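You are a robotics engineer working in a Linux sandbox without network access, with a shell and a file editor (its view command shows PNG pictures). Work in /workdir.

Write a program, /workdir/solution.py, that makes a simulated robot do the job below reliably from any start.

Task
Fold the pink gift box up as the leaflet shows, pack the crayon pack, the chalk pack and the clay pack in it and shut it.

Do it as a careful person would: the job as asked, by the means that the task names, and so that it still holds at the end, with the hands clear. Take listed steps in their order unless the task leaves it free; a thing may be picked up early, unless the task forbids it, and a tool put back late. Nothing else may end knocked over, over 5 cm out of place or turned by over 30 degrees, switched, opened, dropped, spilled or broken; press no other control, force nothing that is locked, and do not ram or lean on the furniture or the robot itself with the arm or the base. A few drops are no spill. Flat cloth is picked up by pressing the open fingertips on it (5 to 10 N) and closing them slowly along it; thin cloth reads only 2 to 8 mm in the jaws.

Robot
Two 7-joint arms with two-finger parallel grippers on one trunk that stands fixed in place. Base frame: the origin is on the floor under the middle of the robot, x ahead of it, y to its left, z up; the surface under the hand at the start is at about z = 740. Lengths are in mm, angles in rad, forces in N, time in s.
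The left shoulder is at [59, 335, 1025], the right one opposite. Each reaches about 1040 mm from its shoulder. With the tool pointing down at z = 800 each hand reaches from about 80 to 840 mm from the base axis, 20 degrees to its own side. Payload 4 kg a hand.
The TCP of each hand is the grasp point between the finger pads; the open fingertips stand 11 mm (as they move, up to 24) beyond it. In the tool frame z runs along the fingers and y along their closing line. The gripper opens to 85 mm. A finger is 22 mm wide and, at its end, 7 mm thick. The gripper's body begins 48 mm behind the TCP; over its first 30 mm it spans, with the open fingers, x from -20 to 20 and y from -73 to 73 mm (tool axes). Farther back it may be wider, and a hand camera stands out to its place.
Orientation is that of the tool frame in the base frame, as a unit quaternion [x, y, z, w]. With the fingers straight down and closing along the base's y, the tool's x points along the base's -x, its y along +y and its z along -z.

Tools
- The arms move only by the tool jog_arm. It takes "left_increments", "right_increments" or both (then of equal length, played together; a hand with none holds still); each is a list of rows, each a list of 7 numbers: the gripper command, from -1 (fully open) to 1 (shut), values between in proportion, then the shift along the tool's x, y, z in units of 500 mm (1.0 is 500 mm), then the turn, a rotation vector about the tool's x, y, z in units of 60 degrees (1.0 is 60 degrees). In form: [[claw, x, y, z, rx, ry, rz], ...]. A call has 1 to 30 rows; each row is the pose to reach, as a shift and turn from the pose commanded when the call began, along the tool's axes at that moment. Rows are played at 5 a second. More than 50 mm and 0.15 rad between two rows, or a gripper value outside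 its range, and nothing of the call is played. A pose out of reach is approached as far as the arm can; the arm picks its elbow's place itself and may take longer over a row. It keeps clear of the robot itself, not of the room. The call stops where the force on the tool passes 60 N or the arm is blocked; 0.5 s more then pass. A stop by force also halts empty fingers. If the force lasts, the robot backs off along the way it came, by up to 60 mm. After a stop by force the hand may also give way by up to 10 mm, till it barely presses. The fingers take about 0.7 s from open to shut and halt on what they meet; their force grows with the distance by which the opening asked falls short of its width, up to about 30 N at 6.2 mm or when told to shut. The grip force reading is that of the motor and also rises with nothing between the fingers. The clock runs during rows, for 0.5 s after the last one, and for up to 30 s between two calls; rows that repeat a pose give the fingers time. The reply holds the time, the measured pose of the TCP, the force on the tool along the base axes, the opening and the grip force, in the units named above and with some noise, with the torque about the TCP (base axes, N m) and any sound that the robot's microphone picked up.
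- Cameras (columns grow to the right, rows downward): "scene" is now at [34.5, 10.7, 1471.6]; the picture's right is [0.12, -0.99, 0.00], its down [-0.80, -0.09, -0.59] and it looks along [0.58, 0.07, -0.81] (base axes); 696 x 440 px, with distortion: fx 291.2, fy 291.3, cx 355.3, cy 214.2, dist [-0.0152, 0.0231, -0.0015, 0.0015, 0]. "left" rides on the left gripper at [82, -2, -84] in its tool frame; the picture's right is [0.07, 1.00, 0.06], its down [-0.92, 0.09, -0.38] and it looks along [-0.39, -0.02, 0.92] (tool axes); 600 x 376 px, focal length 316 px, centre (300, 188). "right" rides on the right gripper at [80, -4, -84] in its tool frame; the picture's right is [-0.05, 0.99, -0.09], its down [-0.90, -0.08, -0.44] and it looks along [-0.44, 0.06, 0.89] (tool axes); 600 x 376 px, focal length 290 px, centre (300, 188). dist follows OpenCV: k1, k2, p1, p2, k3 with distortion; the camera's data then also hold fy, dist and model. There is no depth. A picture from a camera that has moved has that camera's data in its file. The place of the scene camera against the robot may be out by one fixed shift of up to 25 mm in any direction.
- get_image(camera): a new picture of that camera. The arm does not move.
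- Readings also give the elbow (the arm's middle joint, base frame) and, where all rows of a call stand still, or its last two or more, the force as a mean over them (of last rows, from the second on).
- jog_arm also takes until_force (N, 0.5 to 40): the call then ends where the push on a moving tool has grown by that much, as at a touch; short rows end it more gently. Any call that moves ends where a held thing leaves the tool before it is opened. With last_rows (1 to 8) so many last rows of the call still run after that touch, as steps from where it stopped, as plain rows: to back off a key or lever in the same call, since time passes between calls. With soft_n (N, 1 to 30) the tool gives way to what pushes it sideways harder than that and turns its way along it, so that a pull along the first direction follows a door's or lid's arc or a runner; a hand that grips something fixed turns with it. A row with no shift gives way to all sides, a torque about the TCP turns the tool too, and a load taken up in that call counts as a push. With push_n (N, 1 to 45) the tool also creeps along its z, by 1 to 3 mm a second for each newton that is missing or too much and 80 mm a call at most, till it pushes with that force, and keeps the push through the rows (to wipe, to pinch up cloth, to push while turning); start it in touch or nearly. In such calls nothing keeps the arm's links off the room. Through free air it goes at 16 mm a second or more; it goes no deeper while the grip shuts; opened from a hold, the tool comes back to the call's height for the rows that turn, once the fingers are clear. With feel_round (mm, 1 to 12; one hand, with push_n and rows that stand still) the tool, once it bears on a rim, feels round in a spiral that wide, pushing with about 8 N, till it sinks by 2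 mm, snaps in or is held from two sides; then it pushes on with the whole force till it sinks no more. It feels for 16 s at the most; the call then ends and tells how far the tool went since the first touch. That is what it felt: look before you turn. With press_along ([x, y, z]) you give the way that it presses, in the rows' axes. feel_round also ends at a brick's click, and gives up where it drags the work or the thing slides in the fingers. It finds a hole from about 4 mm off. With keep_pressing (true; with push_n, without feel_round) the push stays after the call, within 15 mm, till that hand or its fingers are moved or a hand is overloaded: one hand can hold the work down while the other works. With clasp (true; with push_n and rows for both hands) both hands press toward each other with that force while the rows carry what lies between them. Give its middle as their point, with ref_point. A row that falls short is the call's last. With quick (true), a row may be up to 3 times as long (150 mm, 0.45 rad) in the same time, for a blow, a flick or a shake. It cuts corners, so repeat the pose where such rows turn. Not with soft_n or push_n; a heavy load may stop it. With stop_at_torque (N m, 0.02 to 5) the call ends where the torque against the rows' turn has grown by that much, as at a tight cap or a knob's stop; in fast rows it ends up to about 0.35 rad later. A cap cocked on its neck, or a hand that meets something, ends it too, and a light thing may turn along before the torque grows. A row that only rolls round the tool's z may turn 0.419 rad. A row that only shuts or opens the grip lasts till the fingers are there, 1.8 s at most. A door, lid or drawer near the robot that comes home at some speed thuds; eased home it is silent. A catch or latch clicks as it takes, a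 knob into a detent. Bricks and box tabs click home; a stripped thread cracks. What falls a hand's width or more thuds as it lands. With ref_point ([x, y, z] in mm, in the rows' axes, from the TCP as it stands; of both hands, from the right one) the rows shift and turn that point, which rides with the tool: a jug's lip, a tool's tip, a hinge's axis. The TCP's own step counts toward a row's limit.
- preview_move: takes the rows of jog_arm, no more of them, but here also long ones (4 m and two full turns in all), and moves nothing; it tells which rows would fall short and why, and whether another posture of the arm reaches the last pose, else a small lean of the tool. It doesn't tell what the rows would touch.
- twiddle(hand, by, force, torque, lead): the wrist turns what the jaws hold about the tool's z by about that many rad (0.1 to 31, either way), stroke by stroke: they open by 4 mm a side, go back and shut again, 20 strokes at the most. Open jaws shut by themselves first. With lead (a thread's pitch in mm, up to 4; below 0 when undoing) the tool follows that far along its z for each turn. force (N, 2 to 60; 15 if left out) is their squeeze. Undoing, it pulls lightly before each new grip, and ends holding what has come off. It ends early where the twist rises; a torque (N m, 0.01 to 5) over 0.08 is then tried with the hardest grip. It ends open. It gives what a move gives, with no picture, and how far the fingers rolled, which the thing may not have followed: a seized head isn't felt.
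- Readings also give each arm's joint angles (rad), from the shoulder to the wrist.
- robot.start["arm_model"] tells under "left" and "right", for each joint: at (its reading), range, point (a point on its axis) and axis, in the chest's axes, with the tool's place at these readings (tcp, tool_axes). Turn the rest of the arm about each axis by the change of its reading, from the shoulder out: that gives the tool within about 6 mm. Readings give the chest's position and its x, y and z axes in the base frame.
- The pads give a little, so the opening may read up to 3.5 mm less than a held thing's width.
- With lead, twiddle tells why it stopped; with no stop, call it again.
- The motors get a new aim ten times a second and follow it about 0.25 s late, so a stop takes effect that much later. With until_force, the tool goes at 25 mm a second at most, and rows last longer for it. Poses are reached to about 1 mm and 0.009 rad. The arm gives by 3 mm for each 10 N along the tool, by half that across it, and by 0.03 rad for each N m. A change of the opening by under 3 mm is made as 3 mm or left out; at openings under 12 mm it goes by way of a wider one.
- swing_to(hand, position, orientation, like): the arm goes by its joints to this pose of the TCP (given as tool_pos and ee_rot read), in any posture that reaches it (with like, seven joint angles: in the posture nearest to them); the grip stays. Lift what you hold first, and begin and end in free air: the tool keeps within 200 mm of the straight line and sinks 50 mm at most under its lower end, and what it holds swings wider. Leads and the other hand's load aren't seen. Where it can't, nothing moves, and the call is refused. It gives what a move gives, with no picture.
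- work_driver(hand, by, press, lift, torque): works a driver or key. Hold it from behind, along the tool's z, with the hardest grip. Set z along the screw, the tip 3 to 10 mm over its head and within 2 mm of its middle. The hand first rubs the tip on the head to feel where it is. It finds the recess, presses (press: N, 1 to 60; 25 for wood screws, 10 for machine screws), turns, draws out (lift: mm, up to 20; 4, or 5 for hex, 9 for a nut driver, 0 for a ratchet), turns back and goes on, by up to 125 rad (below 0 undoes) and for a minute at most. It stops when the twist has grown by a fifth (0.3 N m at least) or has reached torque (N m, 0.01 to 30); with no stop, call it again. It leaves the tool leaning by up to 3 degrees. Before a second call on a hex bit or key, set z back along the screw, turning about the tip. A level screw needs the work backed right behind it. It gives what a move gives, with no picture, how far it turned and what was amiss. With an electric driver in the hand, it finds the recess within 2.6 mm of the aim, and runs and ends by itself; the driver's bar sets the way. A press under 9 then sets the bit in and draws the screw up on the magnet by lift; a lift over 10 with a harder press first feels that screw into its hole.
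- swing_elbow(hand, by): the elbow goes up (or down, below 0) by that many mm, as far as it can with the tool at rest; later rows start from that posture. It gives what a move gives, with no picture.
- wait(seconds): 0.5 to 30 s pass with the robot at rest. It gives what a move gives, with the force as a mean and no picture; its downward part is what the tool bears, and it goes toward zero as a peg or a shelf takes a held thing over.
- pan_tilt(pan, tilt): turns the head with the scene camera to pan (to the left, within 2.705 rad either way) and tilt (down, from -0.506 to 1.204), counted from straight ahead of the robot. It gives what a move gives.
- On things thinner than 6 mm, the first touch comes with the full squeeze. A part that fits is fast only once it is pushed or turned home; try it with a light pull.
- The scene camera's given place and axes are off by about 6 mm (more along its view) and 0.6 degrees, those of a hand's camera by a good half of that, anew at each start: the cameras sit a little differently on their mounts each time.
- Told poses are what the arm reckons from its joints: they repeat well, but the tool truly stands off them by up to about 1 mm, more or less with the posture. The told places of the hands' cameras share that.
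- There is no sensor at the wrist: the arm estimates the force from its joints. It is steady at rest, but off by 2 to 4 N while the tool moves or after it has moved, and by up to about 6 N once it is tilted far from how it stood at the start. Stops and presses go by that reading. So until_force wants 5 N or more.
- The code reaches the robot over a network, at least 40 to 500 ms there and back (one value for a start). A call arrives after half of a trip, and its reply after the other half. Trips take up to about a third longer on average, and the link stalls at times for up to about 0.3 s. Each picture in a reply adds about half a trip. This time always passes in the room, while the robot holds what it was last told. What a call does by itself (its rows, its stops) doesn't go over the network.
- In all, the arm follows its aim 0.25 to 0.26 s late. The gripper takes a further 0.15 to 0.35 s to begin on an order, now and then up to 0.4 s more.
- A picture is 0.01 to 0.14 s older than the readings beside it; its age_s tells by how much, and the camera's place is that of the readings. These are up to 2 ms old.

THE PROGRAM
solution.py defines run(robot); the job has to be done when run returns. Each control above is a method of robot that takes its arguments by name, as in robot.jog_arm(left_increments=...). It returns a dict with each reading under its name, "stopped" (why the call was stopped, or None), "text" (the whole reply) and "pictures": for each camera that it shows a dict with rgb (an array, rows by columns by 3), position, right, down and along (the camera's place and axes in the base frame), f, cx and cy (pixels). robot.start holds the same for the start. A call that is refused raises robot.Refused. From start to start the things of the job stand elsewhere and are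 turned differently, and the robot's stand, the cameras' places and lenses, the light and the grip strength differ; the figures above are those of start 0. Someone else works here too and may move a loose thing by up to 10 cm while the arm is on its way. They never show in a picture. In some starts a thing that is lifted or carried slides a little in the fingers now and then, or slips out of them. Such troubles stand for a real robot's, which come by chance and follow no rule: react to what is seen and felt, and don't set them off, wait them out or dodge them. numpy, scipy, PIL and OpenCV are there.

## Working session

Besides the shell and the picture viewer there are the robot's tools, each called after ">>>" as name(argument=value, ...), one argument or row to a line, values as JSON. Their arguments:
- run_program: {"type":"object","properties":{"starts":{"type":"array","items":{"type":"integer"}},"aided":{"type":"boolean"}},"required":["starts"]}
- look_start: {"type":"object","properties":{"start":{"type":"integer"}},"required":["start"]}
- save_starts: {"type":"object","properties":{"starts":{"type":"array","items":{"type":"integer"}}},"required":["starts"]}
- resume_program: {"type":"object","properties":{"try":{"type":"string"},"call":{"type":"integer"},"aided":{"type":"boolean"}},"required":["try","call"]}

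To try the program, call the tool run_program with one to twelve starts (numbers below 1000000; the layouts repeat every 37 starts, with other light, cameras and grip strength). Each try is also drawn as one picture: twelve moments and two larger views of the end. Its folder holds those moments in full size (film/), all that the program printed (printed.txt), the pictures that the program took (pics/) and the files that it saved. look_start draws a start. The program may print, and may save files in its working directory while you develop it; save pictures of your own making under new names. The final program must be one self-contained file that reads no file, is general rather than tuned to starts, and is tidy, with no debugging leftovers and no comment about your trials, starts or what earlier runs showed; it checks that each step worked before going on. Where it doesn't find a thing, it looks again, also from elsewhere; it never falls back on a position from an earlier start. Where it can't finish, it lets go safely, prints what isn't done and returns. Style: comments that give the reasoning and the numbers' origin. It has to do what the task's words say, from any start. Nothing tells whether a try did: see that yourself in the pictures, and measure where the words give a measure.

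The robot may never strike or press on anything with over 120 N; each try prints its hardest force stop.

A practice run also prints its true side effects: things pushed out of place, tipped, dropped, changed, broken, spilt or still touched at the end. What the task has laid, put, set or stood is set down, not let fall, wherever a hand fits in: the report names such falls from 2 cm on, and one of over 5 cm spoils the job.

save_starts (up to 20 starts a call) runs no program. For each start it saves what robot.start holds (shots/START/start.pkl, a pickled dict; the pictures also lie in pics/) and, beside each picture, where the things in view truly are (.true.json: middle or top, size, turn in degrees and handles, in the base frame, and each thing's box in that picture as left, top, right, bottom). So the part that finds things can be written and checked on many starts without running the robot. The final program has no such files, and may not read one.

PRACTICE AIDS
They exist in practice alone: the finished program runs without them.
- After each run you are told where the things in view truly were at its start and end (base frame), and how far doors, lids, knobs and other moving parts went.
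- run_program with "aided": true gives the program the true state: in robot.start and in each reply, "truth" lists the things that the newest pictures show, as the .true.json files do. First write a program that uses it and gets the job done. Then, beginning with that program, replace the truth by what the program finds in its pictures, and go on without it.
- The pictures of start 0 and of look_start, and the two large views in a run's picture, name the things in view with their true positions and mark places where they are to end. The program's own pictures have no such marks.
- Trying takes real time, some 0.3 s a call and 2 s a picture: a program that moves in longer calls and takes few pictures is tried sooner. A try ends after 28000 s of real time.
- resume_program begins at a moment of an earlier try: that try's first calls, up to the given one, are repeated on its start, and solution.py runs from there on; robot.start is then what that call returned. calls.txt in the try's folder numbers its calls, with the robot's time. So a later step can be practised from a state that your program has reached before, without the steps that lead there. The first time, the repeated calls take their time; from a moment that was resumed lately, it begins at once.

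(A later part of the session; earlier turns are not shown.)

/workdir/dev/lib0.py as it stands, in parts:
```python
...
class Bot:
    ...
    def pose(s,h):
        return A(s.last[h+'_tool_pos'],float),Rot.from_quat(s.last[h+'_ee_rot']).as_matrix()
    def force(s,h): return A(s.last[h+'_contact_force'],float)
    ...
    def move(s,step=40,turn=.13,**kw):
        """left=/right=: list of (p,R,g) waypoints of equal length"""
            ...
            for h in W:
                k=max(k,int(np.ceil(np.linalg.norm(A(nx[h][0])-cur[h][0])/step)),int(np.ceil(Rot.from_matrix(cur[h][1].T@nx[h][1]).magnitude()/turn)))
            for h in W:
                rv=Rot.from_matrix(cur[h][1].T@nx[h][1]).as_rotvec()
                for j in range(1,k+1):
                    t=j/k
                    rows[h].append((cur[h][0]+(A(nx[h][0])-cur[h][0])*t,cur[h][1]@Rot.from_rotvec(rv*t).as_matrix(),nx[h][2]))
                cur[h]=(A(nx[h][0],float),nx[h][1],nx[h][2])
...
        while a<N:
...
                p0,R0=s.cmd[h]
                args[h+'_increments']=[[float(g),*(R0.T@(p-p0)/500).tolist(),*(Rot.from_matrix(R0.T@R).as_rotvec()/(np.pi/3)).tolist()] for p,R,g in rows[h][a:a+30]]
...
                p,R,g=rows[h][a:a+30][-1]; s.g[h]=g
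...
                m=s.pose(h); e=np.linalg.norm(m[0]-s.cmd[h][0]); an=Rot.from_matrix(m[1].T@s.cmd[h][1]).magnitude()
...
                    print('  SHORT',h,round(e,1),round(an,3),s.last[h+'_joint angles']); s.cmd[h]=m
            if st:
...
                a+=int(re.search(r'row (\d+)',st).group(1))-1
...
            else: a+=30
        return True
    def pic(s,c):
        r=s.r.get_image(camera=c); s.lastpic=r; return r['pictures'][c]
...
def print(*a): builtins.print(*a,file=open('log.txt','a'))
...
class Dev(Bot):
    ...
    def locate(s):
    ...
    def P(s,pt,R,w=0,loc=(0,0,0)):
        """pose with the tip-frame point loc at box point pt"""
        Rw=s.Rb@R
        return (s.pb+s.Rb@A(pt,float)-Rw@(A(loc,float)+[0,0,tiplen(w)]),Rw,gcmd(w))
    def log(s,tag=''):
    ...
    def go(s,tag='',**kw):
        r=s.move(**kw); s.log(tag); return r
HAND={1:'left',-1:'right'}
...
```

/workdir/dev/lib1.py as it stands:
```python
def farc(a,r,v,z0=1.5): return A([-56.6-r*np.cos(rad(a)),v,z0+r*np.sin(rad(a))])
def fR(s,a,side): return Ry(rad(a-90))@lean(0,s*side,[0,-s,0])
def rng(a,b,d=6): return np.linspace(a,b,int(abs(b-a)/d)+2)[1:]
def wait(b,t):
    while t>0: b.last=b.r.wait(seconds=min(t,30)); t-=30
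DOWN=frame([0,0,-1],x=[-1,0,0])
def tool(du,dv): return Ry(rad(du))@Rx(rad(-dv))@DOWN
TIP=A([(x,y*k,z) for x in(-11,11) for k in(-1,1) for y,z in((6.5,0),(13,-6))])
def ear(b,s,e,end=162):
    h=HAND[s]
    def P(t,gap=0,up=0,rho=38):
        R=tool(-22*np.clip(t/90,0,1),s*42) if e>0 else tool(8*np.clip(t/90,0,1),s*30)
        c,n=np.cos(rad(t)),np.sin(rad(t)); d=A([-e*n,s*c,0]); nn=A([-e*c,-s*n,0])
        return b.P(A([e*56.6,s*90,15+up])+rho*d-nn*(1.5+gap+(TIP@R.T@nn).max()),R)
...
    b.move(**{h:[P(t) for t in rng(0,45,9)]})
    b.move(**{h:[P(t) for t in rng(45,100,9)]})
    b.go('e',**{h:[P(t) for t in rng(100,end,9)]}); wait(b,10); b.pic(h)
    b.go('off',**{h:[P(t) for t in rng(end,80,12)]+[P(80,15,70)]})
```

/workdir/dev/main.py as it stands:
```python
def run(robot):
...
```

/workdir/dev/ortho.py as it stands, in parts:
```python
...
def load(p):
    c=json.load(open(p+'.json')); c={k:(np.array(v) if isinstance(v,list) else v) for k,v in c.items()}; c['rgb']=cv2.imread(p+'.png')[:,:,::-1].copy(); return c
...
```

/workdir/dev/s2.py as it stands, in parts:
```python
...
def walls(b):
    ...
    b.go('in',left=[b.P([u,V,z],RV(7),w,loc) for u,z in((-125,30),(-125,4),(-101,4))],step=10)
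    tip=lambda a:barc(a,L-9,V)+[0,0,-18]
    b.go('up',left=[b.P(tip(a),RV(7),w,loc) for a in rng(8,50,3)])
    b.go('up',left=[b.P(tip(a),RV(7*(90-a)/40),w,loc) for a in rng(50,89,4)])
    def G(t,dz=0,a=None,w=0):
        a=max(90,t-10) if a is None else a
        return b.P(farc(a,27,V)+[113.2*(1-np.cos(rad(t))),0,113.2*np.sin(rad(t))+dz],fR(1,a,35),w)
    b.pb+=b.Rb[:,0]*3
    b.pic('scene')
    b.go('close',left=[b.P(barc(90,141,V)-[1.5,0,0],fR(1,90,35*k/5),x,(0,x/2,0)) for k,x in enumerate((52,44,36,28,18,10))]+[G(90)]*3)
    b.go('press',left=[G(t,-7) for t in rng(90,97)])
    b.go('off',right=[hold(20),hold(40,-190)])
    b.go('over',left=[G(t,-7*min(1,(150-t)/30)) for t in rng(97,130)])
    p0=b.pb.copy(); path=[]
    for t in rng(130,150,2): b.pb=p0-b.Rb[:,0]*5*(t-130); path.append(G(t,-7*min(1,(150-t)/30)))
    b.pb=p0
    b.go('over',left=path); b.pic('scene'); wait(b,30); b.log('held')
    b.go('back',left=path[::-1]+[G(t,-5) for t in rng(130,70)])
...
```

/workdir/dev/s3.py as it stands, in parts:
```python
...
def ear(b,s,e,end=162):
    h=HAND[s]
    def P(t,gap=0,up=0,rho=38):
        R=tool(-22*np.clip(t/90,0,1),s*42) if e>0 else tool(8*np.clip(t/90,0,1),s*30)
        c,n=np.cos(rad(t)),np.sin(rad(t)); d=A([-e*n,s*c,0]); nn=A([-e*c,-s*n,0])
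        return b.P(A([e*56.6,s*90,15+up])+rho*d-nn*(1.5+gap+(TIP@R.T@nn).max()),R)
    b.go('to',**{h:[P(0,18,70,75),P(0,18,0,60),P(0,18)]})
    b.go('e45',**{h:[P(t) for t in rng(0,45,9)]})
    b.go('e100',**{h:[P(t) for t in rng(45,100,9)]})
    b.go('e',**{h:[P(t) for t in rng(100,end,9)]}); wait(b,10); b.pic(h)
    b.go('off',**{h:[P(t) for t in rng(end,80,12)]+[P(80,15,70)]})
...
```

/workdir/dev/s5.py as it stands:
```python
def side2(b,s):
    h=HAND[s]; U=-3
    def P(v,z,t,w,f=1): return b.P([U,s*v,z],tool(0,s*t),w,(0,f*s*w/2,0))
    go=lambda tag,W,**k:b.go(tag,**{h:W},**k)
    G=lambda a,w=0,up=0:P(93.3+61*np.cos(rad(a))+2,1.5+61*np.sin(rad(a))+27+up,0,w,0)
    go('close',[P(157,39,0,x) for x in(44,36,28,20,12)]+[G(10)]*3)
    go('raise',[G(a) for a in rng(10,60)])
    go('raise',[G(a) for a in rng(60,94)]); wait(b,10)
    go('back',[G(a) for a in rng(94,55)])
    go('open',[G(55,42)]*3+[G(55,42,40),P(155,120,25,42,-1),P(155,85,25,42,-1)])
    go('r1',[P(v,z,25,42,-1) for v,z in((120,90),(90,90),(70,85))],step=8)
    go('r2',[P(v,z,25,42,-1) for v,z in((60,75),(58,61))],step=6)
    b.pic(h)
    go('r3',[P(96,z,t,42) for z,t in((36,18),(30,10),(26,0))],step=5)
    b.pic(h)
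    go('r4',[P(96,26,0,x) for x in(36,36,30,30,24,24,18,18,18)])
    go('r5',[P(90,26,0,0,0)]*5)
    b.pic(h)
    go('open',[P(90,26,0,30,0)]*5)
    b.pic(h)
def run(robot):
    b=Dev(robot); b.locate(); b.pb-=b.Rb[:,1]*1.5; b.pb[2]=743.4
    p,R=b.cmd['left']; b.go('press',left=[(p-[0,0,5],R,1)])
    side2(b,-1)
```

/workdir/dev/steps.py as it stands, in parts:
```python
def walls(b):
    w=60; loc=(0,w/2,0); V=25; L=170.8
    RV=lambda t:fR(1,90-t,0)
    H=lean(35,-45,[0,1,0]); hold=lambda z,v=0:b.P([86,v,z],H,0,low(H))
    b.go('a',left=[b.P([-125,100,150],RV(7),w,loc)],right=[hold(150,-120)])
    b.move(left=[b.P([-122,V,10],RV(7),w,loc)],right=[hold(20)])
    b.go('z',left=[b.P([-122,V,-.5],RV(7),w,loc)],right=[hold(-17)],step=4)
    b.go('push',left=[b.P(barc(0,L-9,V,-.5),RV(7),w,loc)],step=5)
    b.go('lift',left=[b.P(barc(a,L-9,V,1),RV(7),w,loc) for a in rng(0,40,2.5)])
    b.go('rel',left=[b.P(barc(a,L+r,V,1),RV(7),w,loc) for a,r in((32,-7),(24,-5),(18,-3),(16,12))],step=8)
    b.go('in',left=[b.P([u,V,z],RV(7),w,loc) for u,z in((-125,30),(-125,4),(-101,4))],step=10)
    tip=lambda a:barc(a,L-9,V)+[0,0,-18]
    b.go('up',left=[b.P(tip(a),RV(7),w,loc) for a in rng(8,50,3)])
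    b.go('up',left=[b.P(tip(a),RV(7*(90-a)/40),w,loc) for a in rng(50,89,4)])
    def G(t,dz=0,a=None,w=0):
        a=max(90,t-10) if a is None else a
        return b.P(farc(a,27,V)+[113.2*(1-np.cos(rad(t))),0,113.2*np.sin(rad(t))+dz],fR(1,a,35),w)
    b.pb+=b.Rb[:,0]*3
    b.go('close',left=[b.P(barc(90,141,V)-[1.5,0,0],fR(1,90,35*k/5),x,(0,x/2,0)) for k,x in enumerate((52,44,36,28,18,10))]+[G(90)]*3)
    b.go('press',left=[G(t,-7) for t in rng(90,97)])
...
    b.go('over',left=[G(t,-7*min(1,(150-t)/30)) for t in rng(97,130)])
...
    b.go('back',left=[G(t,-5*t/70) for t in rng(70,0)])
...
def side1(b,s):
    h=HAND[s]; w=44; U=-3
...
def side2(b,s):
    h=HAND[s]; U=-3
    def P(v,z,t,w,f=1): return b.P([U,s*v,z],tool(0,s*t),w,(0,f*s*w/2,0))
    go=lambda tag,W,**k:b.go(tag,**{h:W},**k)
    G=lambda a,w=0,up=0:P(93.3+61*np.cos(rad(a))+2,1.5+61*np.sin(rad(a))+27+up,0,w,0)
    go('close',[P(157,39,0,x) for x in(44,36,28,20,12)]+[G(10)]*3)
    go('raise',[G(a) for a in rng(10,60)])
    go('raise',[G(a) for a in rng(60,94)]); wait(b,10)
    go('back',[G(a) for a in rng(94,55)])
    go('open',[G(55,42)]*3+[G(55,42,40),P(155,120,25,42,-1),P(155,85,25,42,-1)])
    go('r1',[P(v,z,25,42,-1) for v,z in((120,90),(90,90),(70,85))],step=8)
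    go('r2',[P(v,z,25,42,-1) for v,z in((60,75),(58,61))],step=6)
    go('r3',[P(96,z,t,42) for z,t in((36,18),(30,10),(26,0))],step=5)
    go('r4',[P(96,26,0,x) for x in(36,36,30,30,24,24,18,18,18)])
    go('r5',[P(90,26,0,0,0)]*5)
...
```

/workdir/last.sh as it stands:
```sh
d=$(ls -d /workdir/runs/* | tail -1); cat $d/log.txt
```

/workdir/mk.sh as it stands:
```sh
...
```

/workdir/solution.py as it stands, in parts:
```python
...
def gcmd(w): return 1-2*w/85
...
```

```bash
cd /workdir
python3 - <<'E'
s=open('dev/lib0.py').read()
a=s.index("        N=len(next(iter(rows.values())))"); b=s.index("    def pic(")
s=s[:a]+'''        N=len(next(iter(rows.values()))); a=0
        while a<N:
            args={}; old=dict(s.cmd)
            for h in rows:
                p0,R0=s.cmd[h]
                args[h+'_increments']=[[float(g),*(R0.T@(p-p0)/500).tolist(),*(Rot.from_matrix(R0.T@R).as_rotvec()/(np.pi/3)).tolist()] for p,R,g in rows[h][a:a+30]]
            s.last=s.r.jog_arm(**args,**kw); st=s.last['stopped']
            for h in rows:
                p,R,g=rows[h][a:a+30][-1]; s.g[h]=g
                s.cmd[h]=s.pose(h) if (st or 'push_n' in kw) else (p,R)
                m=s.pose(h); e=np.linalg.norm(m[0]-s.cmd[h][0]); an=Rot.from_matrix(m[1].T@s.cmd[h][1]).magnitude()
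                if e>4+.9*np.linalg.norm(s.force(h)) or an>.03+.004*np.linalg.norm(s.force(h)):
                    print('  SHORT',h,round(e,1),round(an,3),s.last[h+'_joint angles']); s.cmd[h]=m
            if st:
                print('  STOP',st)
                for h in old: s.cmd[h]=s.pose(h)
                if 'left the tool' not in st: return False
                a+=int(re.search(r'row (\\d+)',st).group(1))-1
                for h in old: rows.setdefault(h,[(*old[h],s.g[h])]*N)
            else: a+=30
        return True
'''+s[b:]
open('dev/lib0.py','w').write(s)
w=open('dev/s2.py').read(); w=w[w.index('def walls'):w.index("    b.go('off',right")]+'''    b.go('off',right=[hold(20),hold(40,-250)])
    b.go('over',left=[G(t,-7*min(1,(150-t)/30)) for t in rng(97,130)])
    def D(t,du,dz=0): p,R,g=G(t,dz); return p-b.Rb[:,0]*du,R,g
    b.go('over',left=[D(t,8*(t-130)) for t in rng(130,145,2)])
    b.go('over',left=[D(t,120-(t-145)) for t in rng(145,152,3)])
    b.go('over',left=[D(t,120-(t-145)) for t in rng(152,160,3)]); wait(b,10); b.log('held')
    b.go('back',left=[D(t,105*(t-125)/35) for t in rng(160,125)]+[G(t,-5) for t in rng(125,70)])
    b.go('back',left=[G(t,-5*t/70) for t in rng(70,0)])
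    b.go('over',left=[G(0,-3,a) for a in rng(90,143)]); wait(b,10)
    b.go('back',left=[G(0,-5,a) for a in rng(143,91)])
'''
s4=open('dev/s4.py').read(); s5=open('dev/s5.py').read()
n='''def nudge(b,s):
    h=HAND[s]; R=tool(25,45*s)
    b.go('behind',**{h:[b.P([20,s*190,90],R),b.P([115,s*190,60],R),b.P([105,s*70,25],R)]})
    b.go('push',**{h:[b.P([66,s*70,25],R)]},step=10)
    b.go('rel',**{h:[b.P([90,s*70,25],R),b.P([100,s*200,60],R)]},step=20)
'''
t=w+n+s4[:s4.index('def run')]+s5[:s5.index('def run')]
t=t.replace("    b.pic('scene')\n","").replace("    b.pic(h)\n","").replace("    go('open',[P(90,26,0,30,0)]*5)","    go('down',[P(90,12,0,0,0)],step=3)\n    go('open',[P(90,22,0,30,0)]*5)")
open('dev/steps.py','w').write(t)
open('dev/main.py','w').write('''def run(robot):
    b=Dev(robot); b.locate(); z=b.pb[2]
    walls(b); b.locate(); b.pb[2]=z
    ear(b,-1,-1); b.go('x',right=[b.P([0,-200,80],tool(0,-42))]); ear(b,-1,1); nudge(b,-1); side1(b,-1); side2(b,-1)
''')
l=open('dev/lib1.py').read().replace("b.go('to',**{h:[P(0,18,70,75),P(0,18,0,60),P(0,18)]})","b.move(**{h:[P(0,25,70,85),P(0,25,0,70),P(0,25)]})").replace("b.go('e45',","b.move(").replace("b.go('e100',","b.move(")
open('dev/lib1.py','w').write(l)
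E
echo 'cd /workdir; cat dev/lib0.py dev/lib1.py dev/steps.py dev/${1:-main}.py > solution.py' > mk.sh; sh mk.sh
```

```text
(no output)
```

>>> run_program(
  starts=[30],
  aided=true,
)

```text
start 30: the program crashed; ended at 9 s after 3 calls; force stops 0; side effects: gift box back is still touched; picture: runs/028_start30/film.png
truly, at the start (base frame, mm): pink gift box middle [450.0, 192.0, 745.0], turned -92.0 degrees; crayon pack middle [746.0, -181.0, 758.0], turned 84.0 degrees; pink gift box inside top [454.0, 192.0, 746.0], turned -92.0 degrees; chalk pack middle [667.0, -203.0, 761.0], turned -95.0 degrees; clay pack middle [593.0, -215.0, 759.0], turned -42.0 degrees; orange paint bottle middle [447.0, -338.0, 806.0], turned -78.0 degrees; gift board middle [678.0, -205.0, 746.0], turned 104.0 degrees; pink gift box front wall middle [365.0, 195.0, 745.0], turned to 0.0 degrees (shut 90.0, open 0.0); pink gift box right inner wall middle [443.0, 5.0, 745.0], turned to 0.0 degrees (shut 90.0, open 0.0); pink gift box right outer wall middle [446.0, 69.0, 745.0], turned to -0.0 degrees (shut 90.0, open 0.0); pink gift box back wall middle [536.0, 189.0, 745.0], turned to -0.0 degrees (shut 90.0, open 0.0); pink gift box right front ear middle [362.0, 80.0, 745.0], turned to -0.0 degrees (shut 90.0, open 0.0); pink gift box right wall top middle [444.0, 37.0, 745.0], turned to 0.0 degrees (shut 90.0, open 0.0); pink gift box left outer wall middle [455.0, 314.0, 745.0], turned to -0.0 degrees (shut 90.0, open 0.0); pink gift box left front ear middle [371.0, 310.0, 745.0], turned to -0.0 degrees (shut 90.0, open 0.0); pink gift box right back ear middle [530.0, 74.0, 745.0], turned to 0.0 degrees (shut 90.0, open 0.0)
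truly, at the end (base frame, mm): pink gift box middle [451.0, 192.0, 745.0], turned -92.0 degrees; crayon pack middle [746.0, -181.0, 758.0], turned 84.0 degrees; pink gift box inside top [455.0, 192.0, 746.0], turned -92.0 degrees; chalk pack middle [667.0, -203.0, 761.0], turned -95.0 degrees; clay pack middle [593.0, -215.0, 759.0], turned -42.0 degrees; pink gift box back wall middle [536.0, 189.0, 745.0], turned to 0.0 degrees (shut 90.0, open 0.0); pink gift box front wall middle [366.0, 196.0, 745.0], turned to -0.0 degrees (shut 90.0, open 0.0); pink gift box lid middle [620.0, 186.0, 745.0], turned to 0.0 degrees (shut 90.0, open 0.0); pink gift box left front ear middle [371.0, 310.0, 745.0], turned to 0.0 degrees (shut 90.0, open 0.0); pink gift box right back ear middle [530.0, 74.0, 745.0], turned to 0.0 degrees (shut 90.0, open 0.0); pink gift box right lid wing middle [617.0, 83.0, 745.0], turned to 0.0 degrees (shut 90.0, open 0.0); pink gift box left back ear middle [539.0, 304.0, 745.0], turned to 0.0 degrees (shut 90.0, open 0.0); pink gift box left lid wing middle [625.0, 289.0, 745.0], turned to 0.0 degrees (shut 90.0, open 0.0); pink gift box left outer wall middle [455.0, 315.0, 745.0], turned to 0.0 degrees (shut 90.0, open 0.0); pink gift box right front ear middle [362.0, 81.0, 745.0], turned to -0.0 degrees (shut 90.0, open 0.0); pink gift box right outer wall middle [446.0, 70.0, 745.0], turned to 0.0 degrees (shut 90.0, open 0.0)
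truly, parts that move: pink gift box front wall turns from 90 (shut) to 0 (open) degrees: 0 at the start, 0 to 0 on the way, -0 at the end; pink gift box right inner wall turns from 90 (shut) to 0 (open) degrees: 0 at the start, 0 to 0 on the way, 0 at the end; pink gift box right outer wall turns from 90 (shut) to 0 (open) degrees: -0 at the start, -0 to -0 on the way, 0 at the end; pink gift box back wall turns from 90 (shut) to 0 (open) degrees: -0 at the start, -0 to -0 on the way, 0 at the end; pink gift box right front ear turns from 90 (shut) to 0 (open) degrees: -0 at the start, -0 to -0 on the way, -0 at the end; pink gift box right wall top turns from 90 (shut) to 0 (open) degrees: 0 at the start, 0 to 0 on the way, 0 at the end; pink gift box left outer wall turns from 90 (shut) to 0 (open) degrees: -0 at the start, -0 to -0 on the way, 0 at the end; pink gift box left front ear turns from 90 (shut) to 0 (open) degrees: -0 at the start, -0 to -0 on the way, 0 at the end
Traceback (most recent call last):
  File "solution.py", line 197, in run
    walls(b); b.locate(); b.pb[2]=z
    ~~~~~^^^
  File "solution.py", line 139, in walls
    b.go('push',left=[b.P(barc(0,L-9,V,-.5),RV(7),w,loc)],step=5)
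                          ^^^^
NameError: name 'barc' is not defined. Did you mean: 'farc'?
```

```bash
cd /workdir; sh last.sh | cut -c1-190
```

```text
a t=3.9 box[0, 0, 2] y-2 t0  |l -96.1,99.5,152.7 F-1,0,0 w60.3 |r 85.6,-112.4,158.9 F-3,-2,2 w0.0
z t=8.6 box[1, 0, 2] y-2 t0  |l -92.7,24.5,3.5 F-1,1,-0 w60.3 |r 85.9,8.9,9.4 F-7,-10,28 w0.0
```

```bash
cd /workdir; echo 'def barc(a,r,v,z0=1.5): return farc(a,r,v,z0)+[113.2,0,0]' >> dev/lib1.py; sh mk.sh
cat > dev/mock.py <<'E'
# dry run of solution.py against a robot that just follows (catches typos)
import pickle,json,sys,runpy,os,numpy as np
from scipy.spatial.transform import Rotation as Rot
class M:
    class Refused(Exception): pass
    def __init__(s):
        s.start=pickle.load(open('/workdir/shots/30/start.pkl','rb')); s.start['truth']=json.load(open('/workdir/shots/30/pics/000_scene.true.json'))['things']
        s.start.update(stopped=None,text=''); s.s=dict(s.start); s.n=0
    def jog_arm(s,**k):
        s.s=dict(s.s); s.n+=1
        for h in('left','right'):
            if h+'_increments' in k:
                r=np.array(k[h+'_increments']); assert len(r)<=30 and abs(r[:,0]).max()<=1; r=r[-1]; R=Rot.from_quat(s.s[h+'_ee_rot'])
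                s.s[h+'_tool_pos']=s.s[h+'_tool_pos']+R.apply(r[1:4]*500); s.s[h+'_ee_rot']=(R*Rot.from_rotvec(r[4:]*np.pi/3)).as_quat(); s.s[h+'_opening']=(1-r[0])*42.5
        return s.s
    def __getattr__(s,n): return lambda **k:s.s
os.chdir('/tmp'); m=M(); runpy.run_path('/workdir/solution.py')['run'](m); print('mock ok',m.n)
E
echo 'python3 dev/mock.py 2>&1 | tail -4' >> mk.sh; sh mk.sh
```

```text
mock ok 52
```

>>> run_program(
  starts=[30],
  aided=true,
)

```text
start 30: the program ran to its end; ended at 198 s after 61 calls; force stops 0; side effects: gift box front is still touched; gift box right inner is still touched; picture: runs/029_start30/film.png
truly, at the start (base frame, mm): pink gift box middle [450.0, 192.0, 745.0], turned -92.0 degrees; crayon pack middle [746.0, -181.0, 758.0], turned 84.0 degrees; pink gift box inside top [454.0, 192.0, 746.0], turned -92.0 degrees; chalk pack middle [667.0, -203.0, 761.0], turned -95.0 degrees; clay pack middle [593.0, -215.0, 759.0], turned -42.0 degrees; orange paint bottle middle [447.0, -338.0, 806.0], turned -78.0 degrees; gift board middle [678.0, -205.0, 746.0], turned 104.0 degrees; pink gift box front wall middle [365.0, 195.0, 745.0], turned to 0.0 degrees (shut 90.0, open 0.0); pink gift box right inner wall middle [443.0, 5.0, 745.0], turned to 0.0 degrees (shut 90.0, open 0.0); pink gift box right outer wall middle [446.0, 69.0, 745.0], turned to -0.0 degrees (shut 90.0, open 0.0); pink gift box back wall middle [536.0, 189.0, 745.0], turned to -0.0 degrees (shut 90.0, open 0.0); pink gift box right front ear middle [362.0, 80.0, 745.0], turned to -0.0 degrees (shut 90.0, open 0.0); pink gift box right wall top middle [444.0, 37.0, 745.0], turned to 0.0 degrees (shut 90.0, open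 0.0); pink gift box left outer wall middle [455.0, 314.0, 745.0], turned to -0.0 degrees (shut 90.0, open 0.0); pink gift box left front ear middle [371.0, 310.0, 745.0], turned to -0.0 degrees (shut 90.0, open 0.0); pink gift box right back ear middle [530.0, 74.0, 745.0], turned to 0.0 degrees (shut 90.0, open 0.0)
truly, at the end (base frame, mm): pink gift box middle [453.0, 193.0, 749.0], turned -93.0 degrees; crayon pack middle [746.0, -181.0, 758.0], turned 84.0 degrees; pink gift box inside top [457.0, 193.0, 751.0], turned -93.0 degrees; chalk pack middle [667.0, -203.0, 761.0], turned -95.0 degrees; clay pack middle [593.0, -215.0, 759.0], turned -42.0 degrees; pink gift box right inner wall middle [450.0, 113.0, 782.0], turned to 113.3 degrees (shut 90.0, open 0.0); pink gift box right outer wall middle [449.0, 98.0, 775.0], turned to 89.4 degrees (shut 90.0, open 0.0); pink gift box right wall top middle [450.0, 99.0, 806.0], turned to 46.6 degrees (shut 90.0, open 0.0); pink gift box right front ear middle [418.0, 103.0, 774.0], turned to 90.0 degrees (shut 90.0, open 0.0); pink gift box front wall middle [397.0, 194.0, 779.0], turned to 89.7 degrees (shut 90.0, open 0.0); pink gift box right back ear middle [486.0, 100.0, 776.0], turned to 89.4 degrees (shut 90.0, open 0.0); pink gift box left front ear middle [402.0, 309.0, 782.0], turned to -1.0 degrees (shut 90.0, open 0.0); pink gift box right lid wing middle [514.0, 83.0, 857.0], turned to 0.1 degrees (shut 90.0, open 0.0); pink gift box left outer wall middle [458.0, 315.0, 754.0], turned to 0.6 degrees (shut 90.0, open 0.0); pink gift box back wall middle [514.0, 189.0, 777.0], turned to 81.2 degrees (shut 90.0, open 0.0); pink gift box lid middle [519.0, 186.0, 860.0], turned to 10.5 degrees (shut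 90.0, open 0.0)
truly, parts that move: pink gift box front wall turns from 90 (shut) to 0 (open) degrees: 0 at the start, -18 to 138.8 on the way, 89.7 at the end; pink gift box right inner wall turns from 90 (shut) to 0 (open) degrees: 0 at the start, 0 to 125.2 on the way, 113.3 at the end; pink gift box right outer wall turns from 90 (shut) to 0 (open) degrees: -0 at the start, -1.1 to 90.7 on the way, 89.4 at the end; pink gift box back wall turns from 90 (shut) to 0 (open) degrees: -0 at the start, -0 to 140.1 on the way, 81.2 at the end; pink gift box right front ear turns from 90 (shut) to 0 (open) degrees: -0 at the start, -8.2 to 160.9 on the way, 90 at the end; pink gift box right wall top turns from 90 (shut) to 0 (open) degrees: 0 at the start, 0 to 58.9 on the way, 46.6 at the end; pink gift box left outer wall turns from 90 (shut) to 0 (open) degrees: -0 at the start, -3.2 to 2.3 on the way, 0.6 at the end; pink gift box left front ear turns from 90 (shut) to 0 (open) degrees: -0 at the start, -8.2 to -0 on the way, -1 at the end
```

```bash
cd /workdir; sh last.sh | cut -c1-190 | tail -n +4
```

```text
lift t=14.5 box[14, 1, 35] y-2 t36 B=35 F=6 RO=2 LO=2 |l -42.6,25.5,108.6 F-9,1,3 w62.1 |r 88.9,10.3,9.3 F-5,-5,23 w0.0
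rel t=17.7 box[4, 1, 11] y-2 t10 B=10 F=1 RO=2 LO=2 |l -89.6,25.0,55.7 F0,0,-0 w60.3 |r 88.9,10.3,9.1 F-6,-5,24 w0.0
in t=20.6 box[4, 2, 6] y-3 t5 F=1 B=5 LO=1 RO=1 |l -76.9,25.3,7.3 F-11,1,1 w62.4 |r 89.1,10.5,9.1 F-5,-5,23 w0.0
  STOP stopped in row 3 (left hand): the held thing left the tool; the commanded pose is now the measured one
up t=25.7 box[23, 2, 43] y-3 t47 B=47 F=5 LO=2 RO=2 |l -18.1,24.1,112.3 F-4,1,0 w60.3 |r 90.8,10.7,9.3 F-2,-4,24 w0.0
up t=28.6 box[58, 2, 58] y-3 t86 B=86 F=4 RO=1 LO=1 |l 83.4,25.2,145.9 F-2,1,-0 w59.7 |r 90.8,10.7,9.1 F-3,-4,24 w0.0
close t=31.2 box[57, 1, 58] y-3 t89 B=88 F=2 RO=1 LO=1 |l 56.7,25.6,142.8 F1,3,-1 w3.3 |r 87.8,10.7,9.1 F-3,-5,24 w0.0
press t=32.5 box[64, 1, 58] y-3 t96 B=96 F=-5 RO=1 LO=1 |l 70.9,25.4,142.2 F-1,3,13 w2.7 |r 87.8,10.7,9.2 F-2,-4,24 w0.0
off t=35.6 box[65, -1, 58] y-3 t95 F=-5 RO=-1 B=95 |l 71.3,23.8,141.6 F0,1,14 w3.3 |r 84.9,-240.4,47.7 F-1,-2,2 w0.0
over t=37.7 box[94, 0, 46] y-2 t130 F=-9 RO=-1 B=129 |l 144.6,24.2,112.2 F1,2,6 w3.3 |r 85.1,-240.4,47.9 F0,-1,3 w0.0
over t=40.1 box[-11, 0, 40] y-2 t140 F=-4 lid=2 LO=-3 B=138 |l 52.4,23.1,94.2 F5,0,12 w3.3 |r 85.1,-240.5,47.7 F-1,-2,3 w0.0
over t=41.6 box[-6, 0, 41] y-2 t155 F=-10 lid=15 LO=-3 B=140 |l 67.6,23.8,80.0 F6,-0,12 w3.9 |r 85.0,-240.4,47.9 F-0,-2,4 w0.0
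  SHORT left 15.2 0.045 [-0.227, 1.529, -0.717, 0.471, -0.028, 2.084, 1.079]
over t=43.1 box[-3, 0, 41] y-2 t166 F=-16 lid=26 LO=-2 B=140 |l 76.0,24.5,67.0 F2,-0,8 w3.9 |r 85.1,-240.4,47.8 F-1,-1,4 w0.0
held t=53.9 box[-2, 0, 41] y-2 t167 F=-18 lid=27 LO=-2 B=140 |l 76.8,24.5,66.3 F2,-0,7 w3.6 |r 85.1,-240.5,47.7 F-1,-1,4 w0.0
back t=58.0 box[30, 0, 57] y-2 t78 F=10 RO=-1 B=78 |l 17.7,24.1,130.7 F-3,0,20 w2.7 |r 84.9,-240.5,47.8 F-1,-2,3 w0.0
  SHORT left 8.2 0.022 [-0.82, 0.949, -0.869, 2.175, 0.216, 0.363, 1.576]
back t=61.2 box[1, 1, 4] y-2 t2 F=87 B=70 |l -56.0,25.1,20.1 F1,1,1 w3.3 |r 85.1,-240.4,47.7 F-3,-3,2 w0.0
over t=63.8 box[11, 2, 5] y-2 t3 F=139 lfe=-6 LO=1 B=49 rfe=-6 |l -33.8,25.8,17.0 F-3,1,6 w2.7 |r 85.1,-240.4,47.8 F-4,-1,2 w0.0
back t=77.3 box[0, 2, 5] y-2 t3 F=88 lfe=-1 LO=1 B=63 rfe=-1 |l -55.5,25.4,23.5 F-1,-1,-2 w2.7 |r 85.1,-240.3,47.6 F-3,-1,2 w0.0
e t=89.2 box[0, 0, 5] y-2 t3 rfe=161 F=88 lfe=-1 LO=1 B=64 |l -55.5,23.1,23.3 F-1,-0,-1 w2.7 |r -31.6,-57.7,13.1 F2,-3,1 w0.0
off t=104.0 box[0, 0, 5] y-2 t3 F=88 lfe=-1 rfe=96 LO=1 B=64 |l -55.4,23.1,23.2 F0,-0,-1 w2.7 |r -23.8,-122.6,83.5 F-1,-0,2 w0.0
x t=105.6 box[0, -1, 5] y-2 t3 F=88 lfe=-1 LO=1 rfe=96 B=64 |l -55.3,23.0,23.2 F0,-1,-1 w2.7 |r 0.3,-199.0,78.8 F-3,0,4 w0.0
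e t=115.0 box[1, 0, 5] y-2 t3 rbe=152 F=88 rfe=96 lfe=-1 B=75 LO=1 lid=10 |l -54.9,23.3,23.3 F1,1,-1 w3.3 |r 34.0,-58.3,13.9 F-3,-2,2 w0.0
off t=129.8 box[0, 0, 5] y-2 t3 F=88 lfe=-1 rbe=90 rfe=96 LO=1 B=74 |l -55.3,23.3,23.3 F0,1,-1 w2.7 |r 23.5,-120.2,83.6 F-1,-3,1 w0.0
behind t=134.0 box[0, -1, 5] y-2 t3 F=88 rbe=90 lfe=-1 B=74 LO=1 lid=10 rfe=96 |l -55.3,23.1,23.2 F-0,1,-1 w2.7 |r 105.4,-70.4,24.3 F-0,-1,1 w0.0
push t=135.7 box[-1, -1, 5] y-3 t3 F=88 rbe=90 lfe=-1 B=92 rfe=96 LO=1 lid=10 |l -56.3,23.0,22.7 F-2,2,-2 w3.3 |r 67.0,-71.7,24.3 F3,-3,2 w0.0
rel t=139.1 box[0, 0, 5] y-2 t3 F=88 lfe=-1 LO=1 B=82 rfe=96 lid=10 |l -55.2,23.0,23.0 F-0,1,-2 w2.7 |r 99.9,-198.8,57.9 F-1,-3,1 w0.0
to t=141.7 box[0, 0, 5] y-2 t3 F=88 lfe=-1 LO=1 rfe=96 rbe=90 B=82 |l -55.2,23.0,23.0 F-0,2,-2 w2.7 |r -3.2,-200.1,12.8 F-2,-0,4 w43.5
push t=144.8 box[0, 2, 6] y-2 t2 RI=2 F=89 RO=-1 lfe=-1 LO=1 rfe=95 rbe=90 B=81 |l -55.3,25.4,23.0 F-1,5,-2 w2.7 |r -1.6,-188.1,2.4 F-1,-8,7 w45.9
  STOP stopped in row 3 (right hand): the held thing left the tool; the commanded pose is now the measured one
lift t=149.6 box[0, 1, 6] y-2 t3 RI=49 F=90 RT=16 RO=4 lfe=-1 rfe=95 rbe=90 LO=1 B=81 |l -55.8,23.4,22.9 F1,3,-1 w3.3 |r -3.4,-156.7,45.3 F-0,-3,2 w43.5
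rel t=152.2 box[0, 0, 6] y-2 t2 F=90 RI=22 RT=4 lfe=-1 RO=2 LO=1 rfe=95 rbe=90 B=81 |l -55.7,22.0,23.1 F1,1,-1 w2.7 |r -2.7,-195.8,38.1 F-3,0,2 w43.2
in t=154.7 box[-1, 3, 7] y-2 t3 RI=20 F=91 RT=1 RO=2 lfe=-1 rfe=95 rbe=90 LO=1 B=81 |l -55.7,25.4,22.9 F-1,6,-1 w3.3 |r -1.6,-182.4,5.7 F-2,-8,6 w45.3
up t=157.9 box[0, 1, 6] y-2 t3 RI=71 F=90 RT=16 RO=8 rfe=95 rbe=90 lfe=-1 LO=1 B=80 |l -55.7,22.9,23.2 F-0,3,-1 w3.3 |r -3.0,-134.8,40.4 F-1,-3,3 w44.1
close t=160.3 box[0, 1, 6] y-2 t3 RI=70 F=90 RT=14 RO=10 lfe=-1 rfe=95 rbe=90 LO=1 B=80 |l -55.8,23.0,23.2 F-1,2,-2 w3.3 |r -2.8,-156.0,39.4 F-3,-2,3 w2.7
raise t=163.0 box[0, 1, 6] y-2 t3 RI=30 F=90 RT=5 lfe=-1 RO=59 rfe=95 rbe=90 LO=1 B=80 |l -55.7,23.2,23.0 F-1,3,-2 w3.3 |r -2.6,-127.1,83.3 F-2,-4,5 w3.3
raise t=165.0 box[1, 1, 6] y-2 t3 RI=2 F=90 RT=1 lfe=-1 RO=91 rfe=97 rbe=92 LO=1 lid=10 B=80 |l -55.4,23.5,22.6 F-1,4,-2 w3.3 |r -2.4,-92.7,93.9 F-4,-7,8 w3.3
back t=178.1 box[0, 1, 7] y-2 t3 RI=31 F=91 RT=6 lfe=-1 RO=57 rfe=95 rbe=90 LO=1 B=80 |l -55.6,22.9,23.0 F-1,2,-1 w3.3 |r -2.6,-129.5,81.6 F-1,-1,5 w3.3
open t=180.8 box[0, 0, 6] y-2 t3 F=90 RI=45 RT=9 lfe=-1 RO=38 LO=1 rbe=90 rfe=95 B=80 |l -55.4,22.3,22.9 F0,0,-1 w3.3 |r -3.1,-173.1,77.1 F-2,-0,5 w42.0
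r1 t=184.0 box[0, 0, 6] y-2 t3 RI=46 RT=11 F=90 RO=91 rfe=95 rbe=91 lfe=-1 LO=1 lid=10 B=80 |l -55.5,22.4,23.2 F-0,1,-1 w2.7 |r -2.7,-89.0,76.9 F-1,-4,2 w41.7
r2 t=186.0 box[0, 0, 6] y-2 t3 RT=17 RI=83 F=90 RO=91 rfe=95 rbe=91 lfe=-1 LO=1 B=80 lid=10 |l -55.5,22.3,23.0 F-0,1,-1 w2.7 |r -2.9,-76.3,53.1 F-2,-2,5 w42.0
r3 t=188.1 box[0, 0, 6] y-2 t3 RI=123 RT=14 RO=91 rfe=95 F=90 rbe=91 lfe=-1 B=80 LO=1 lid=10 |l -55.8,22.7,22.8 F-1,1,-1 w3.3 |r -2.5,-74.7,27.0 F-2,-1,5 w42.9
r4 t=191.3 box[0, -1, 6] y-2 t2 RI=125 RT=36 RO=90 rfe=92 F=90 rbe=90 lfe=-1 B=80 LO=1 lid=10 |l -55.6,22.2,22.9 F0,1,-1 w2.7 |r -2.6,-86.3,26.8 F-2,1,4 w20.1
r5 t=193.7 box[0, 0, 6] y-2 t2 RT=53 RI=123 RO=90 rfe=90 F=90 rbe=90 lfe=-1 LO=1 B=81 lid=10 |l -55.7,22.8,23.1 F1,3,-1 w2.7 |r -2.2,-90.0,26.4 F-3,-2,4 w10.8
down t=196.0 box[1, 1, 6] y-2 t3 RT=59 RI=121 RO=90 rfe=90 F=90 rbe=90 lfe=-1 LO=1 B=81 lid=10 |l -55.2,23.7,21.7 F1,5,-1 w3.3 |r -1.7,-89.5,24.5 F-7,-7,24 w9.6
open t=197.8 box[0, -1, 6] y-3 t2 RI=113 RO=89 RT=47 rfe=90 F=90 rbe=89 lfe=-1 LO=1 B=81 lid=10 |l -55.7,21.8,23.0 F1,-1,-2 w3.3 |r -2.9,-88.7,22.2 F-2,1,2 w30.9
```

```bash
cd /workdir; cat > dev/e6.py <<'E'
def run(robot):
    b=Dev(robot); b.locate(); b.pb[2]=743.4; s=-1;h='right'
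    def P(u,z,t,w): return b.P([u,s*88.5,z],tool(-t,0),w)
    go=lambda tag,W,**k:b.go(tag,**{h:W},**k)
    p,R=b.cmd['left']; b.move(left=[(p,R,gcmd(12))]*4+[(p+[0,0,4],R,1)]*5+[(p,R,1)])
    go('cage',[P(0,22,0,16)]*4+[P(20,22,30,16)])
    for z in (12,6,0,-6): go('down',[P(20,z,30,16)],step=3)
    for i in range(2): wait(b,10); b.log('w')
    b.pic(h)
E
sh mk.sh e6
```

```text
mock ok 6
```

>>> resume_program(
  try="029_start30",
  call=61,
  aided=true,
)

```text
start 30: the program ran to its end; ended at 231 s after 9 calls; force stops 0; side effects: gift box is still touched; gift box front is still touched; gift box right side is still touched; gift box right roll is still touched; gift box right inner is still touched; picture: runs/030_start30/film.png
truly, at the start (base frame, mm): pink gift box middle [450.0, 192.0, 745.0], turned -92.0 degrees; crayon pack middle [746.0, -181.0, 758.0], turned 84.0 degrees; pink gift box inside top [454.0, 192.0, 746.0], turned -92.0 degrees; chalk pack middle [667.0, -203.0, 761.0], turned -95.0 degrees; clay pack middle [593.0, -215.0, 759.0], turned -42.0 degrees; orange paint bottle middle [447.0, -338.0, 806.0], turned -78.0 degrees; gift board middle [678.0, -205.0, 746.0], turned 104.0 degrees; pink gift box front wall middle [365.0, 195.0, 745.0], turned to 0.0 degrees (shut 90.0, open 0.0); pink gift box right inner wall middle [443.0, 5.0, 745.0], turned to 0.0 degrees (shut 90.0, open 0.0); pink gift box right outer wall middle [446.0, 69.0, 745.0], turned to -0.0 degrees (shut 90.0, open 0.0); pink gift box back wall middle [536.0, 189.0, 745.0], turned to -0.0 degrees (shut 90.0, open 0.0); pink gift box right front ear middle [362.0, 80.0, 745.0], turned to -0.0 degrees (shut 90.0, open 0.0); pink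 gift box right wall top middle [444.0, 37.0, 745.0], turned to 0.0 degrees (shut 90.0, open 0.0); pink gift box left outer wall middle [455.0, 314.0, 745.0], turned to -0.0 degrees (shut 90.0, open 0.0); pink gift box left front ear middle [371.0, 310.0, 745.0], turned to -0.0 degrees (shut 90.0, open 0.0); pink gift box right back ear middle [530.0, 74.0, 745.0], turned to 0.0 degrees (shut 90.0, open 0.0)
truly, at the end (base frame, mm): pink gift box middle [456.0, 189.0, 745.0], turned -91.0 degrees; crayon pack middle [746.0, -181.0, 758.0], turned 84.0 degrees; pink gift box inside top [460.0, 189.0, 746.0], turned -91.0 degrees; chalk pack middle [667.0, -203.0, 761.0], turned -95.0 degrees; clay pack middle [593.0, -215.0, 759.0], turned -42.0 degrees; pink gift box right outer wall middle [455.0, 96.0, 774.0], turned to 90.4 degrees (shut 90.0, open 0.0); pink gift box right inner wall middle [455.0, 106.0, 779.0], turned to 120.0 degrees (shut 90.0, open 0.0); pink gift box right back ear middle [491.0, 99.0, 776.0], turned to 90.1 degrees (shut 90.0, open 0.0); pink gift box right wall top middle [455.0, 99.0, 805.0], turned to 51.6 degrees (shut 90.0, open 0.0); pink gift box right front ear middle [423.0, 100.0, 772.0], turned to 90.8 degrees (shut 90.0, open 0.0); pink gift box front wall middle [400.0, 190.0, 773.0], turned to 90.8 degrees (shut 90.0, open 0.0); pink gift box left front ear middle [401.0, 305.0, 772.0], turned to -1.0 degrees (shut 90.0, open 0.0); pink gift box back wall middle [517.0, 188.0, 773.0], turned to 81.3 degrees (shut 90.0, open 0.0); pink gift box right lid wing middle [518.0, 85.0, 858.0], turned to 0.1 degrees (shut 90.0, open 0.0); pink gift box left outer wall middle [457.0, 312.0, 745.0], turned to 0.0 degrees (shut 90.0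, open 0.0); pink gift box left wall top middle [458.0, 344.0, 745.0], turned to -0.0 degrees (shut 90.0, open 0.0)
truly, parts that move: pink gift box front wall turns from 90 (shut) to 0 (open) degrees: 0 at the start, -18 to 138.8 on the way, 90.8 at the end; pink gift box right inner wall turns from 90 (shut) to 0 (open) degrees: 0 at the start, 0 to 125.2 on the way, 120 at the end; pink gift box right outer wall turns from 90 (shut) to 0 (open) degrees: -0 at the start, -1.1 to 90.7 on the way, 90.4 at the end; pink gift box back wall turns from 90 (shut) to 0 (open) degrees: -0 at the start, -0 to 140.1 on the way, 81.3 at the end; pink gift box right front ear turns from 90 (shut) to 0 (open) degrees: -0 at the start, -8.2 to 160.9 on the way, 90.8 at the end; pink gift box right wall top turns from 90 (shut) to 0 (open) degrees: 0 at the start, 0 to 58.9 on the way, 51.6 at the end; pink gift box left outer wall turns from 90 (shut) to 0 (open) degrees: -0 at the start, -3.2 to 2.3 on the way, 0 at the end; pink gift box left front ear turns from 90 (shut) to 0 (open) degrees: -0 at the start, -8.2 to -0 on the way, -1 at the end
```

```bash
cd /workdir; sh last.sh | cut -c1-220
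```

```text
cage t=203.5 box[3, -4, 2] y-1 t0 RI=122 RO=90 RT=47 rbe=90 rfe=90 F=91 lfe=-1 B=81 lid=11 |l -53.5,23.4,25.8 F3,1,7 w3.3 |r 20.1,-89.7,22.9 F-4,-2,3 w17.1
down t=205.2 box[3, -4, 2] y-1 t0 RI=122 RO=90 RT=49 rbe=90 rfe=90 F=91 lfe=-1 B=81 lid=11 |l -53.5,23.4,25.8 F2,1,7 w3.3 |r 22.0,-89.8,14.9 F-2,-2,6 w17.1
down t=206.4 box[3, -4, 2] y-1 t0 RI=121 RO=90 RT=50 rbe=90 rfe=90 F=91 lfe=-1 B=81 |l -53.6,23.4,25.8 F2,1,7 w3.3 |r 21.6,-89.8,10.7 F-2,-3,9 w16.8
down t=207.7 box[3, -4, 2] y-1 t0 RO=90 RI=121 rbe=90 RT=50 rfe=90 F=91 lfe=-1 B=81 |l -53.6,23.5,25.8 F2,2,7 w3.3 |r 21.6,-90.0,7.5 F-3,-5,14 w16.8
down t=208.9 box[3, -4, 2] y-1 t0 RO=90 RI=120 rbe=90 RT=51 rfe=91 F=91 lfe=-1 B=81 |l -53.6,23.6,25.8 F3,2,6 w3.3 |r 21.7,-89.6,7.1 F-5,-9,24 w17.7
w t=219.8 box[3, -4, 2] y-1 t0 RO=90 RI=120 rbe=90 RT=51 rfe=91 F=91 lfe=-1 B=81 |l -53.5,23.8,25.8 F2,2,6 w3.3 |r 21.9,-89.5,7.3 F-5,-9,24 w17.7
w t=230.6 box[3, -4, 2] y-1 t0 RO=90 RI=120 rbe=90 RT=52 rfe=91 F=91 lfe=-1 B=81 |l -53.5,23.9,25.8 F2,2,6 w3.3 |r 22.0,-89.4,7.3 F-5,-8,24 w18.0
```

```bash
cd /workdir; cat > dev/e6.py <<'E'
def run(robot):
    b=Dev(robot); b.locate(); b.pb[2]=743.4; s=-1;h='right'
    def P(u,z,t,w): return b.P([u,s*89.5,z],tool(-t,0),w)
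    go=lambda tag,W,**k:b.go(tag,**{h:W},**k)
    go('cage',[P(0,22,0,18)]*4+[P(0,-1,0,18)],step=5)
    p,R=b.cmd['left']; b.go('Loff',left=[(p,R,gcmd(24))]*4+[(p-R[:,2]*90,R,gcmd(24))])
    R=tool(25,45)
    b.go('behind',left=[b.P([0,190,90],R),b.P([115,190,60],R),b.P([105,70,25],R)])
    b.go('push',left=[b.P([69,70,25],R)],step=10)
    go('pinch',[P(0,22,0,18)]+[P(0,22,0,0)]*5)
    go('down',[P(0,10,0,0)],step=3)
    b.pic(h)
    go('open',[P(0,20,0,30)]*5)
E
sh mk.sh e6
```

```text
mock ok 9
```

>>> resume_program(
  try="029_start30",
  call=61,
  aided=true,
)

```text
start 30: the program ran to its end; ended at 216 s after 8 calls; force stops 0; side effects: gift box back is still touched; gift box right side is still touched; gift box right inner is still touched; picture: runs/031_start30/film.png
truly, at the start (base frame, mm): pink gift box middle [450.0, 192.0, 745.0], turned -92.0 degrees; crayon pack middle [746.0, -181.0, 758.0], turned 84.0 degrees; pink gift box inside top [454.0, 192.0, 746.0], turned -92.0 degrees; chalk pack middle [667.0, -203.0, 761.0], turned -95.0 degrees; clay pack middle [593.0, -215.0, 759.0], turned -42.0 degrees; orange paint bottle middle [447.0, -338.0, 806.0], turned -78.0 degrees; gift board middle [678.0, -205.0, 746.0], turned 104.0 degrees; pink gift box front wall middle [365.0, 195.0, 745.0], turned to 0.0 degrees (shut 90.0, open 0.0); pink gift box right inner wall middle [443.0, 5.0, 745.0], turned to 0.0 degrees (shut 90.0, open 0.0); pink gift box right outer wall middle [446.0, 69.0, 745.0], turned to -0.0 degrees (shut 90.0, open 0.0); pink gift box back wall middle [536.0, 189.0, 745.0], turned to -0.0 degrees (shut 90.0, open 0.0); pink gift box right front ear middle [362.0, 80.0, 745.0], turned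 to -0.0 degrees (shut 90.0, open 0.0); pink gift box right wall top middle [444.0, 37.0, 745.0], turned to 0.0 degrees (shut 90.0, open 0.0); pink gift box left outer wall middle [455.0, 314.0, 745.0], turned to -0.0 degrees (shut 90.0, open 0.0); pink gift box left front ear middle [371.0, 310.0, 745.0], turned to -0.0 degrees (shut 90.0, open 0.0); pink gift box right back ear middle [530.0, 74.0, 745.0], turned to 0.0 degrees (shut 90.0, open 0.0)
truly, at the end (base frame, mm): pink gift box middle [448.0, 182.0, 755.0], turned -91.0 degrees; crayon pack middle [746.0, -181.0, 758.0], turned 84.0 degrees; pink gift box inside top [452.0, 182.0, 756.0], turned -91.0 degrees; chalk pack middle [667.0, -203.0, 761.0], turned -95.0 degrees; clay pack middle [593.0, -215.0, 759.0], turned -42.0 degrees; pink gift box right inner wall middle [452.0, 106.0, 793.0], turned to 110.0 degrees (shut 90.0, open 0.0); pink gift box right outer wall middle [451.0, 89.0, 786.0], turned to 89.0 degrees (shut 90.0, open 0.0); pink gift box left back ear middle [513.0, 297.0, 771.0], turned to 0.0 degrees (shut 90.0, open 0.0); pink gift box right wall top middle [455.0, 92.0, 817.0], turned to 46.5 degrees (shut 90.0, open 0.0); pink gift box right front ear middle [416.0, 94.0, 792.0], turned to 89.6 degrees (shut 90.0, open 0.0); pink gift box left lid wing middle [527.0, 287.0, 856.0], turned to 0.2 degrees (shut 90.0, open 0.0); pink gift box left outer wall middle [449.0, 305.0, 752.0], turned to 1.5 degrees (shut 90.0, open 0.0); pink gift box back wall middle [512.0, 182.0, 775.0], turned to 81.5 degrees (shut 90.0, open 0.0); pink gift box front wall middle [392.0, 184.0, 791.0], turned to 82.4 degrees (shut 90.0, open 0.0); pink gift box left wall top middle [450.0, 337.0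, 753.0], turned to 0.7 degrees (shut 90.0, open 0.0); pink gift box right lid wing middle [524.0, 81.0, 861.0], turned to 0.1 degrees (shut 90.0, open 0.0)
truly, parts that move: pink gift box front wall turns from 90 (shut) to 0 (open) degrees: 0 at the start, 0 to 90.6 on the way, 82.4 at the end; pink gift box right inner wall turns from 90 (shut) to 0 (open) degrees: 0 at the start, 0 to 121.6 on the way, 110 at the end; pink gift box right outer wall turns from 90 (shut) to 0 (open) degrees: -0 at the start, -0 to 90.4 on the way, 89 at the end; pink gift box back wall turns from 90 (shut) to 0 (open) degrees: -0 at the start, -0 to 81.5 on the way, 81.5 at the end; pink gift box right front ear turns from 90 (shut) to 0 (open) degrees: -0 at the start, -0 to 90.1 on the way, 89.6 at the end; pink gift box right wall top turns from 90 (shut) to 0 (open) degrees: 0 at the start, 0 to 59.5 on the way, 46.5 at the end; pink gift box left outer wall turns from 90 (shut) to 0 (open) degrees: -0 at the start, -0 to 1.5 on the way, 1.5 at the end; pink gift box left front ear turns from 90 (shut) to 0 (open) degrees: -0 at the start, -1 to -0 on the way, -1 at the end
```

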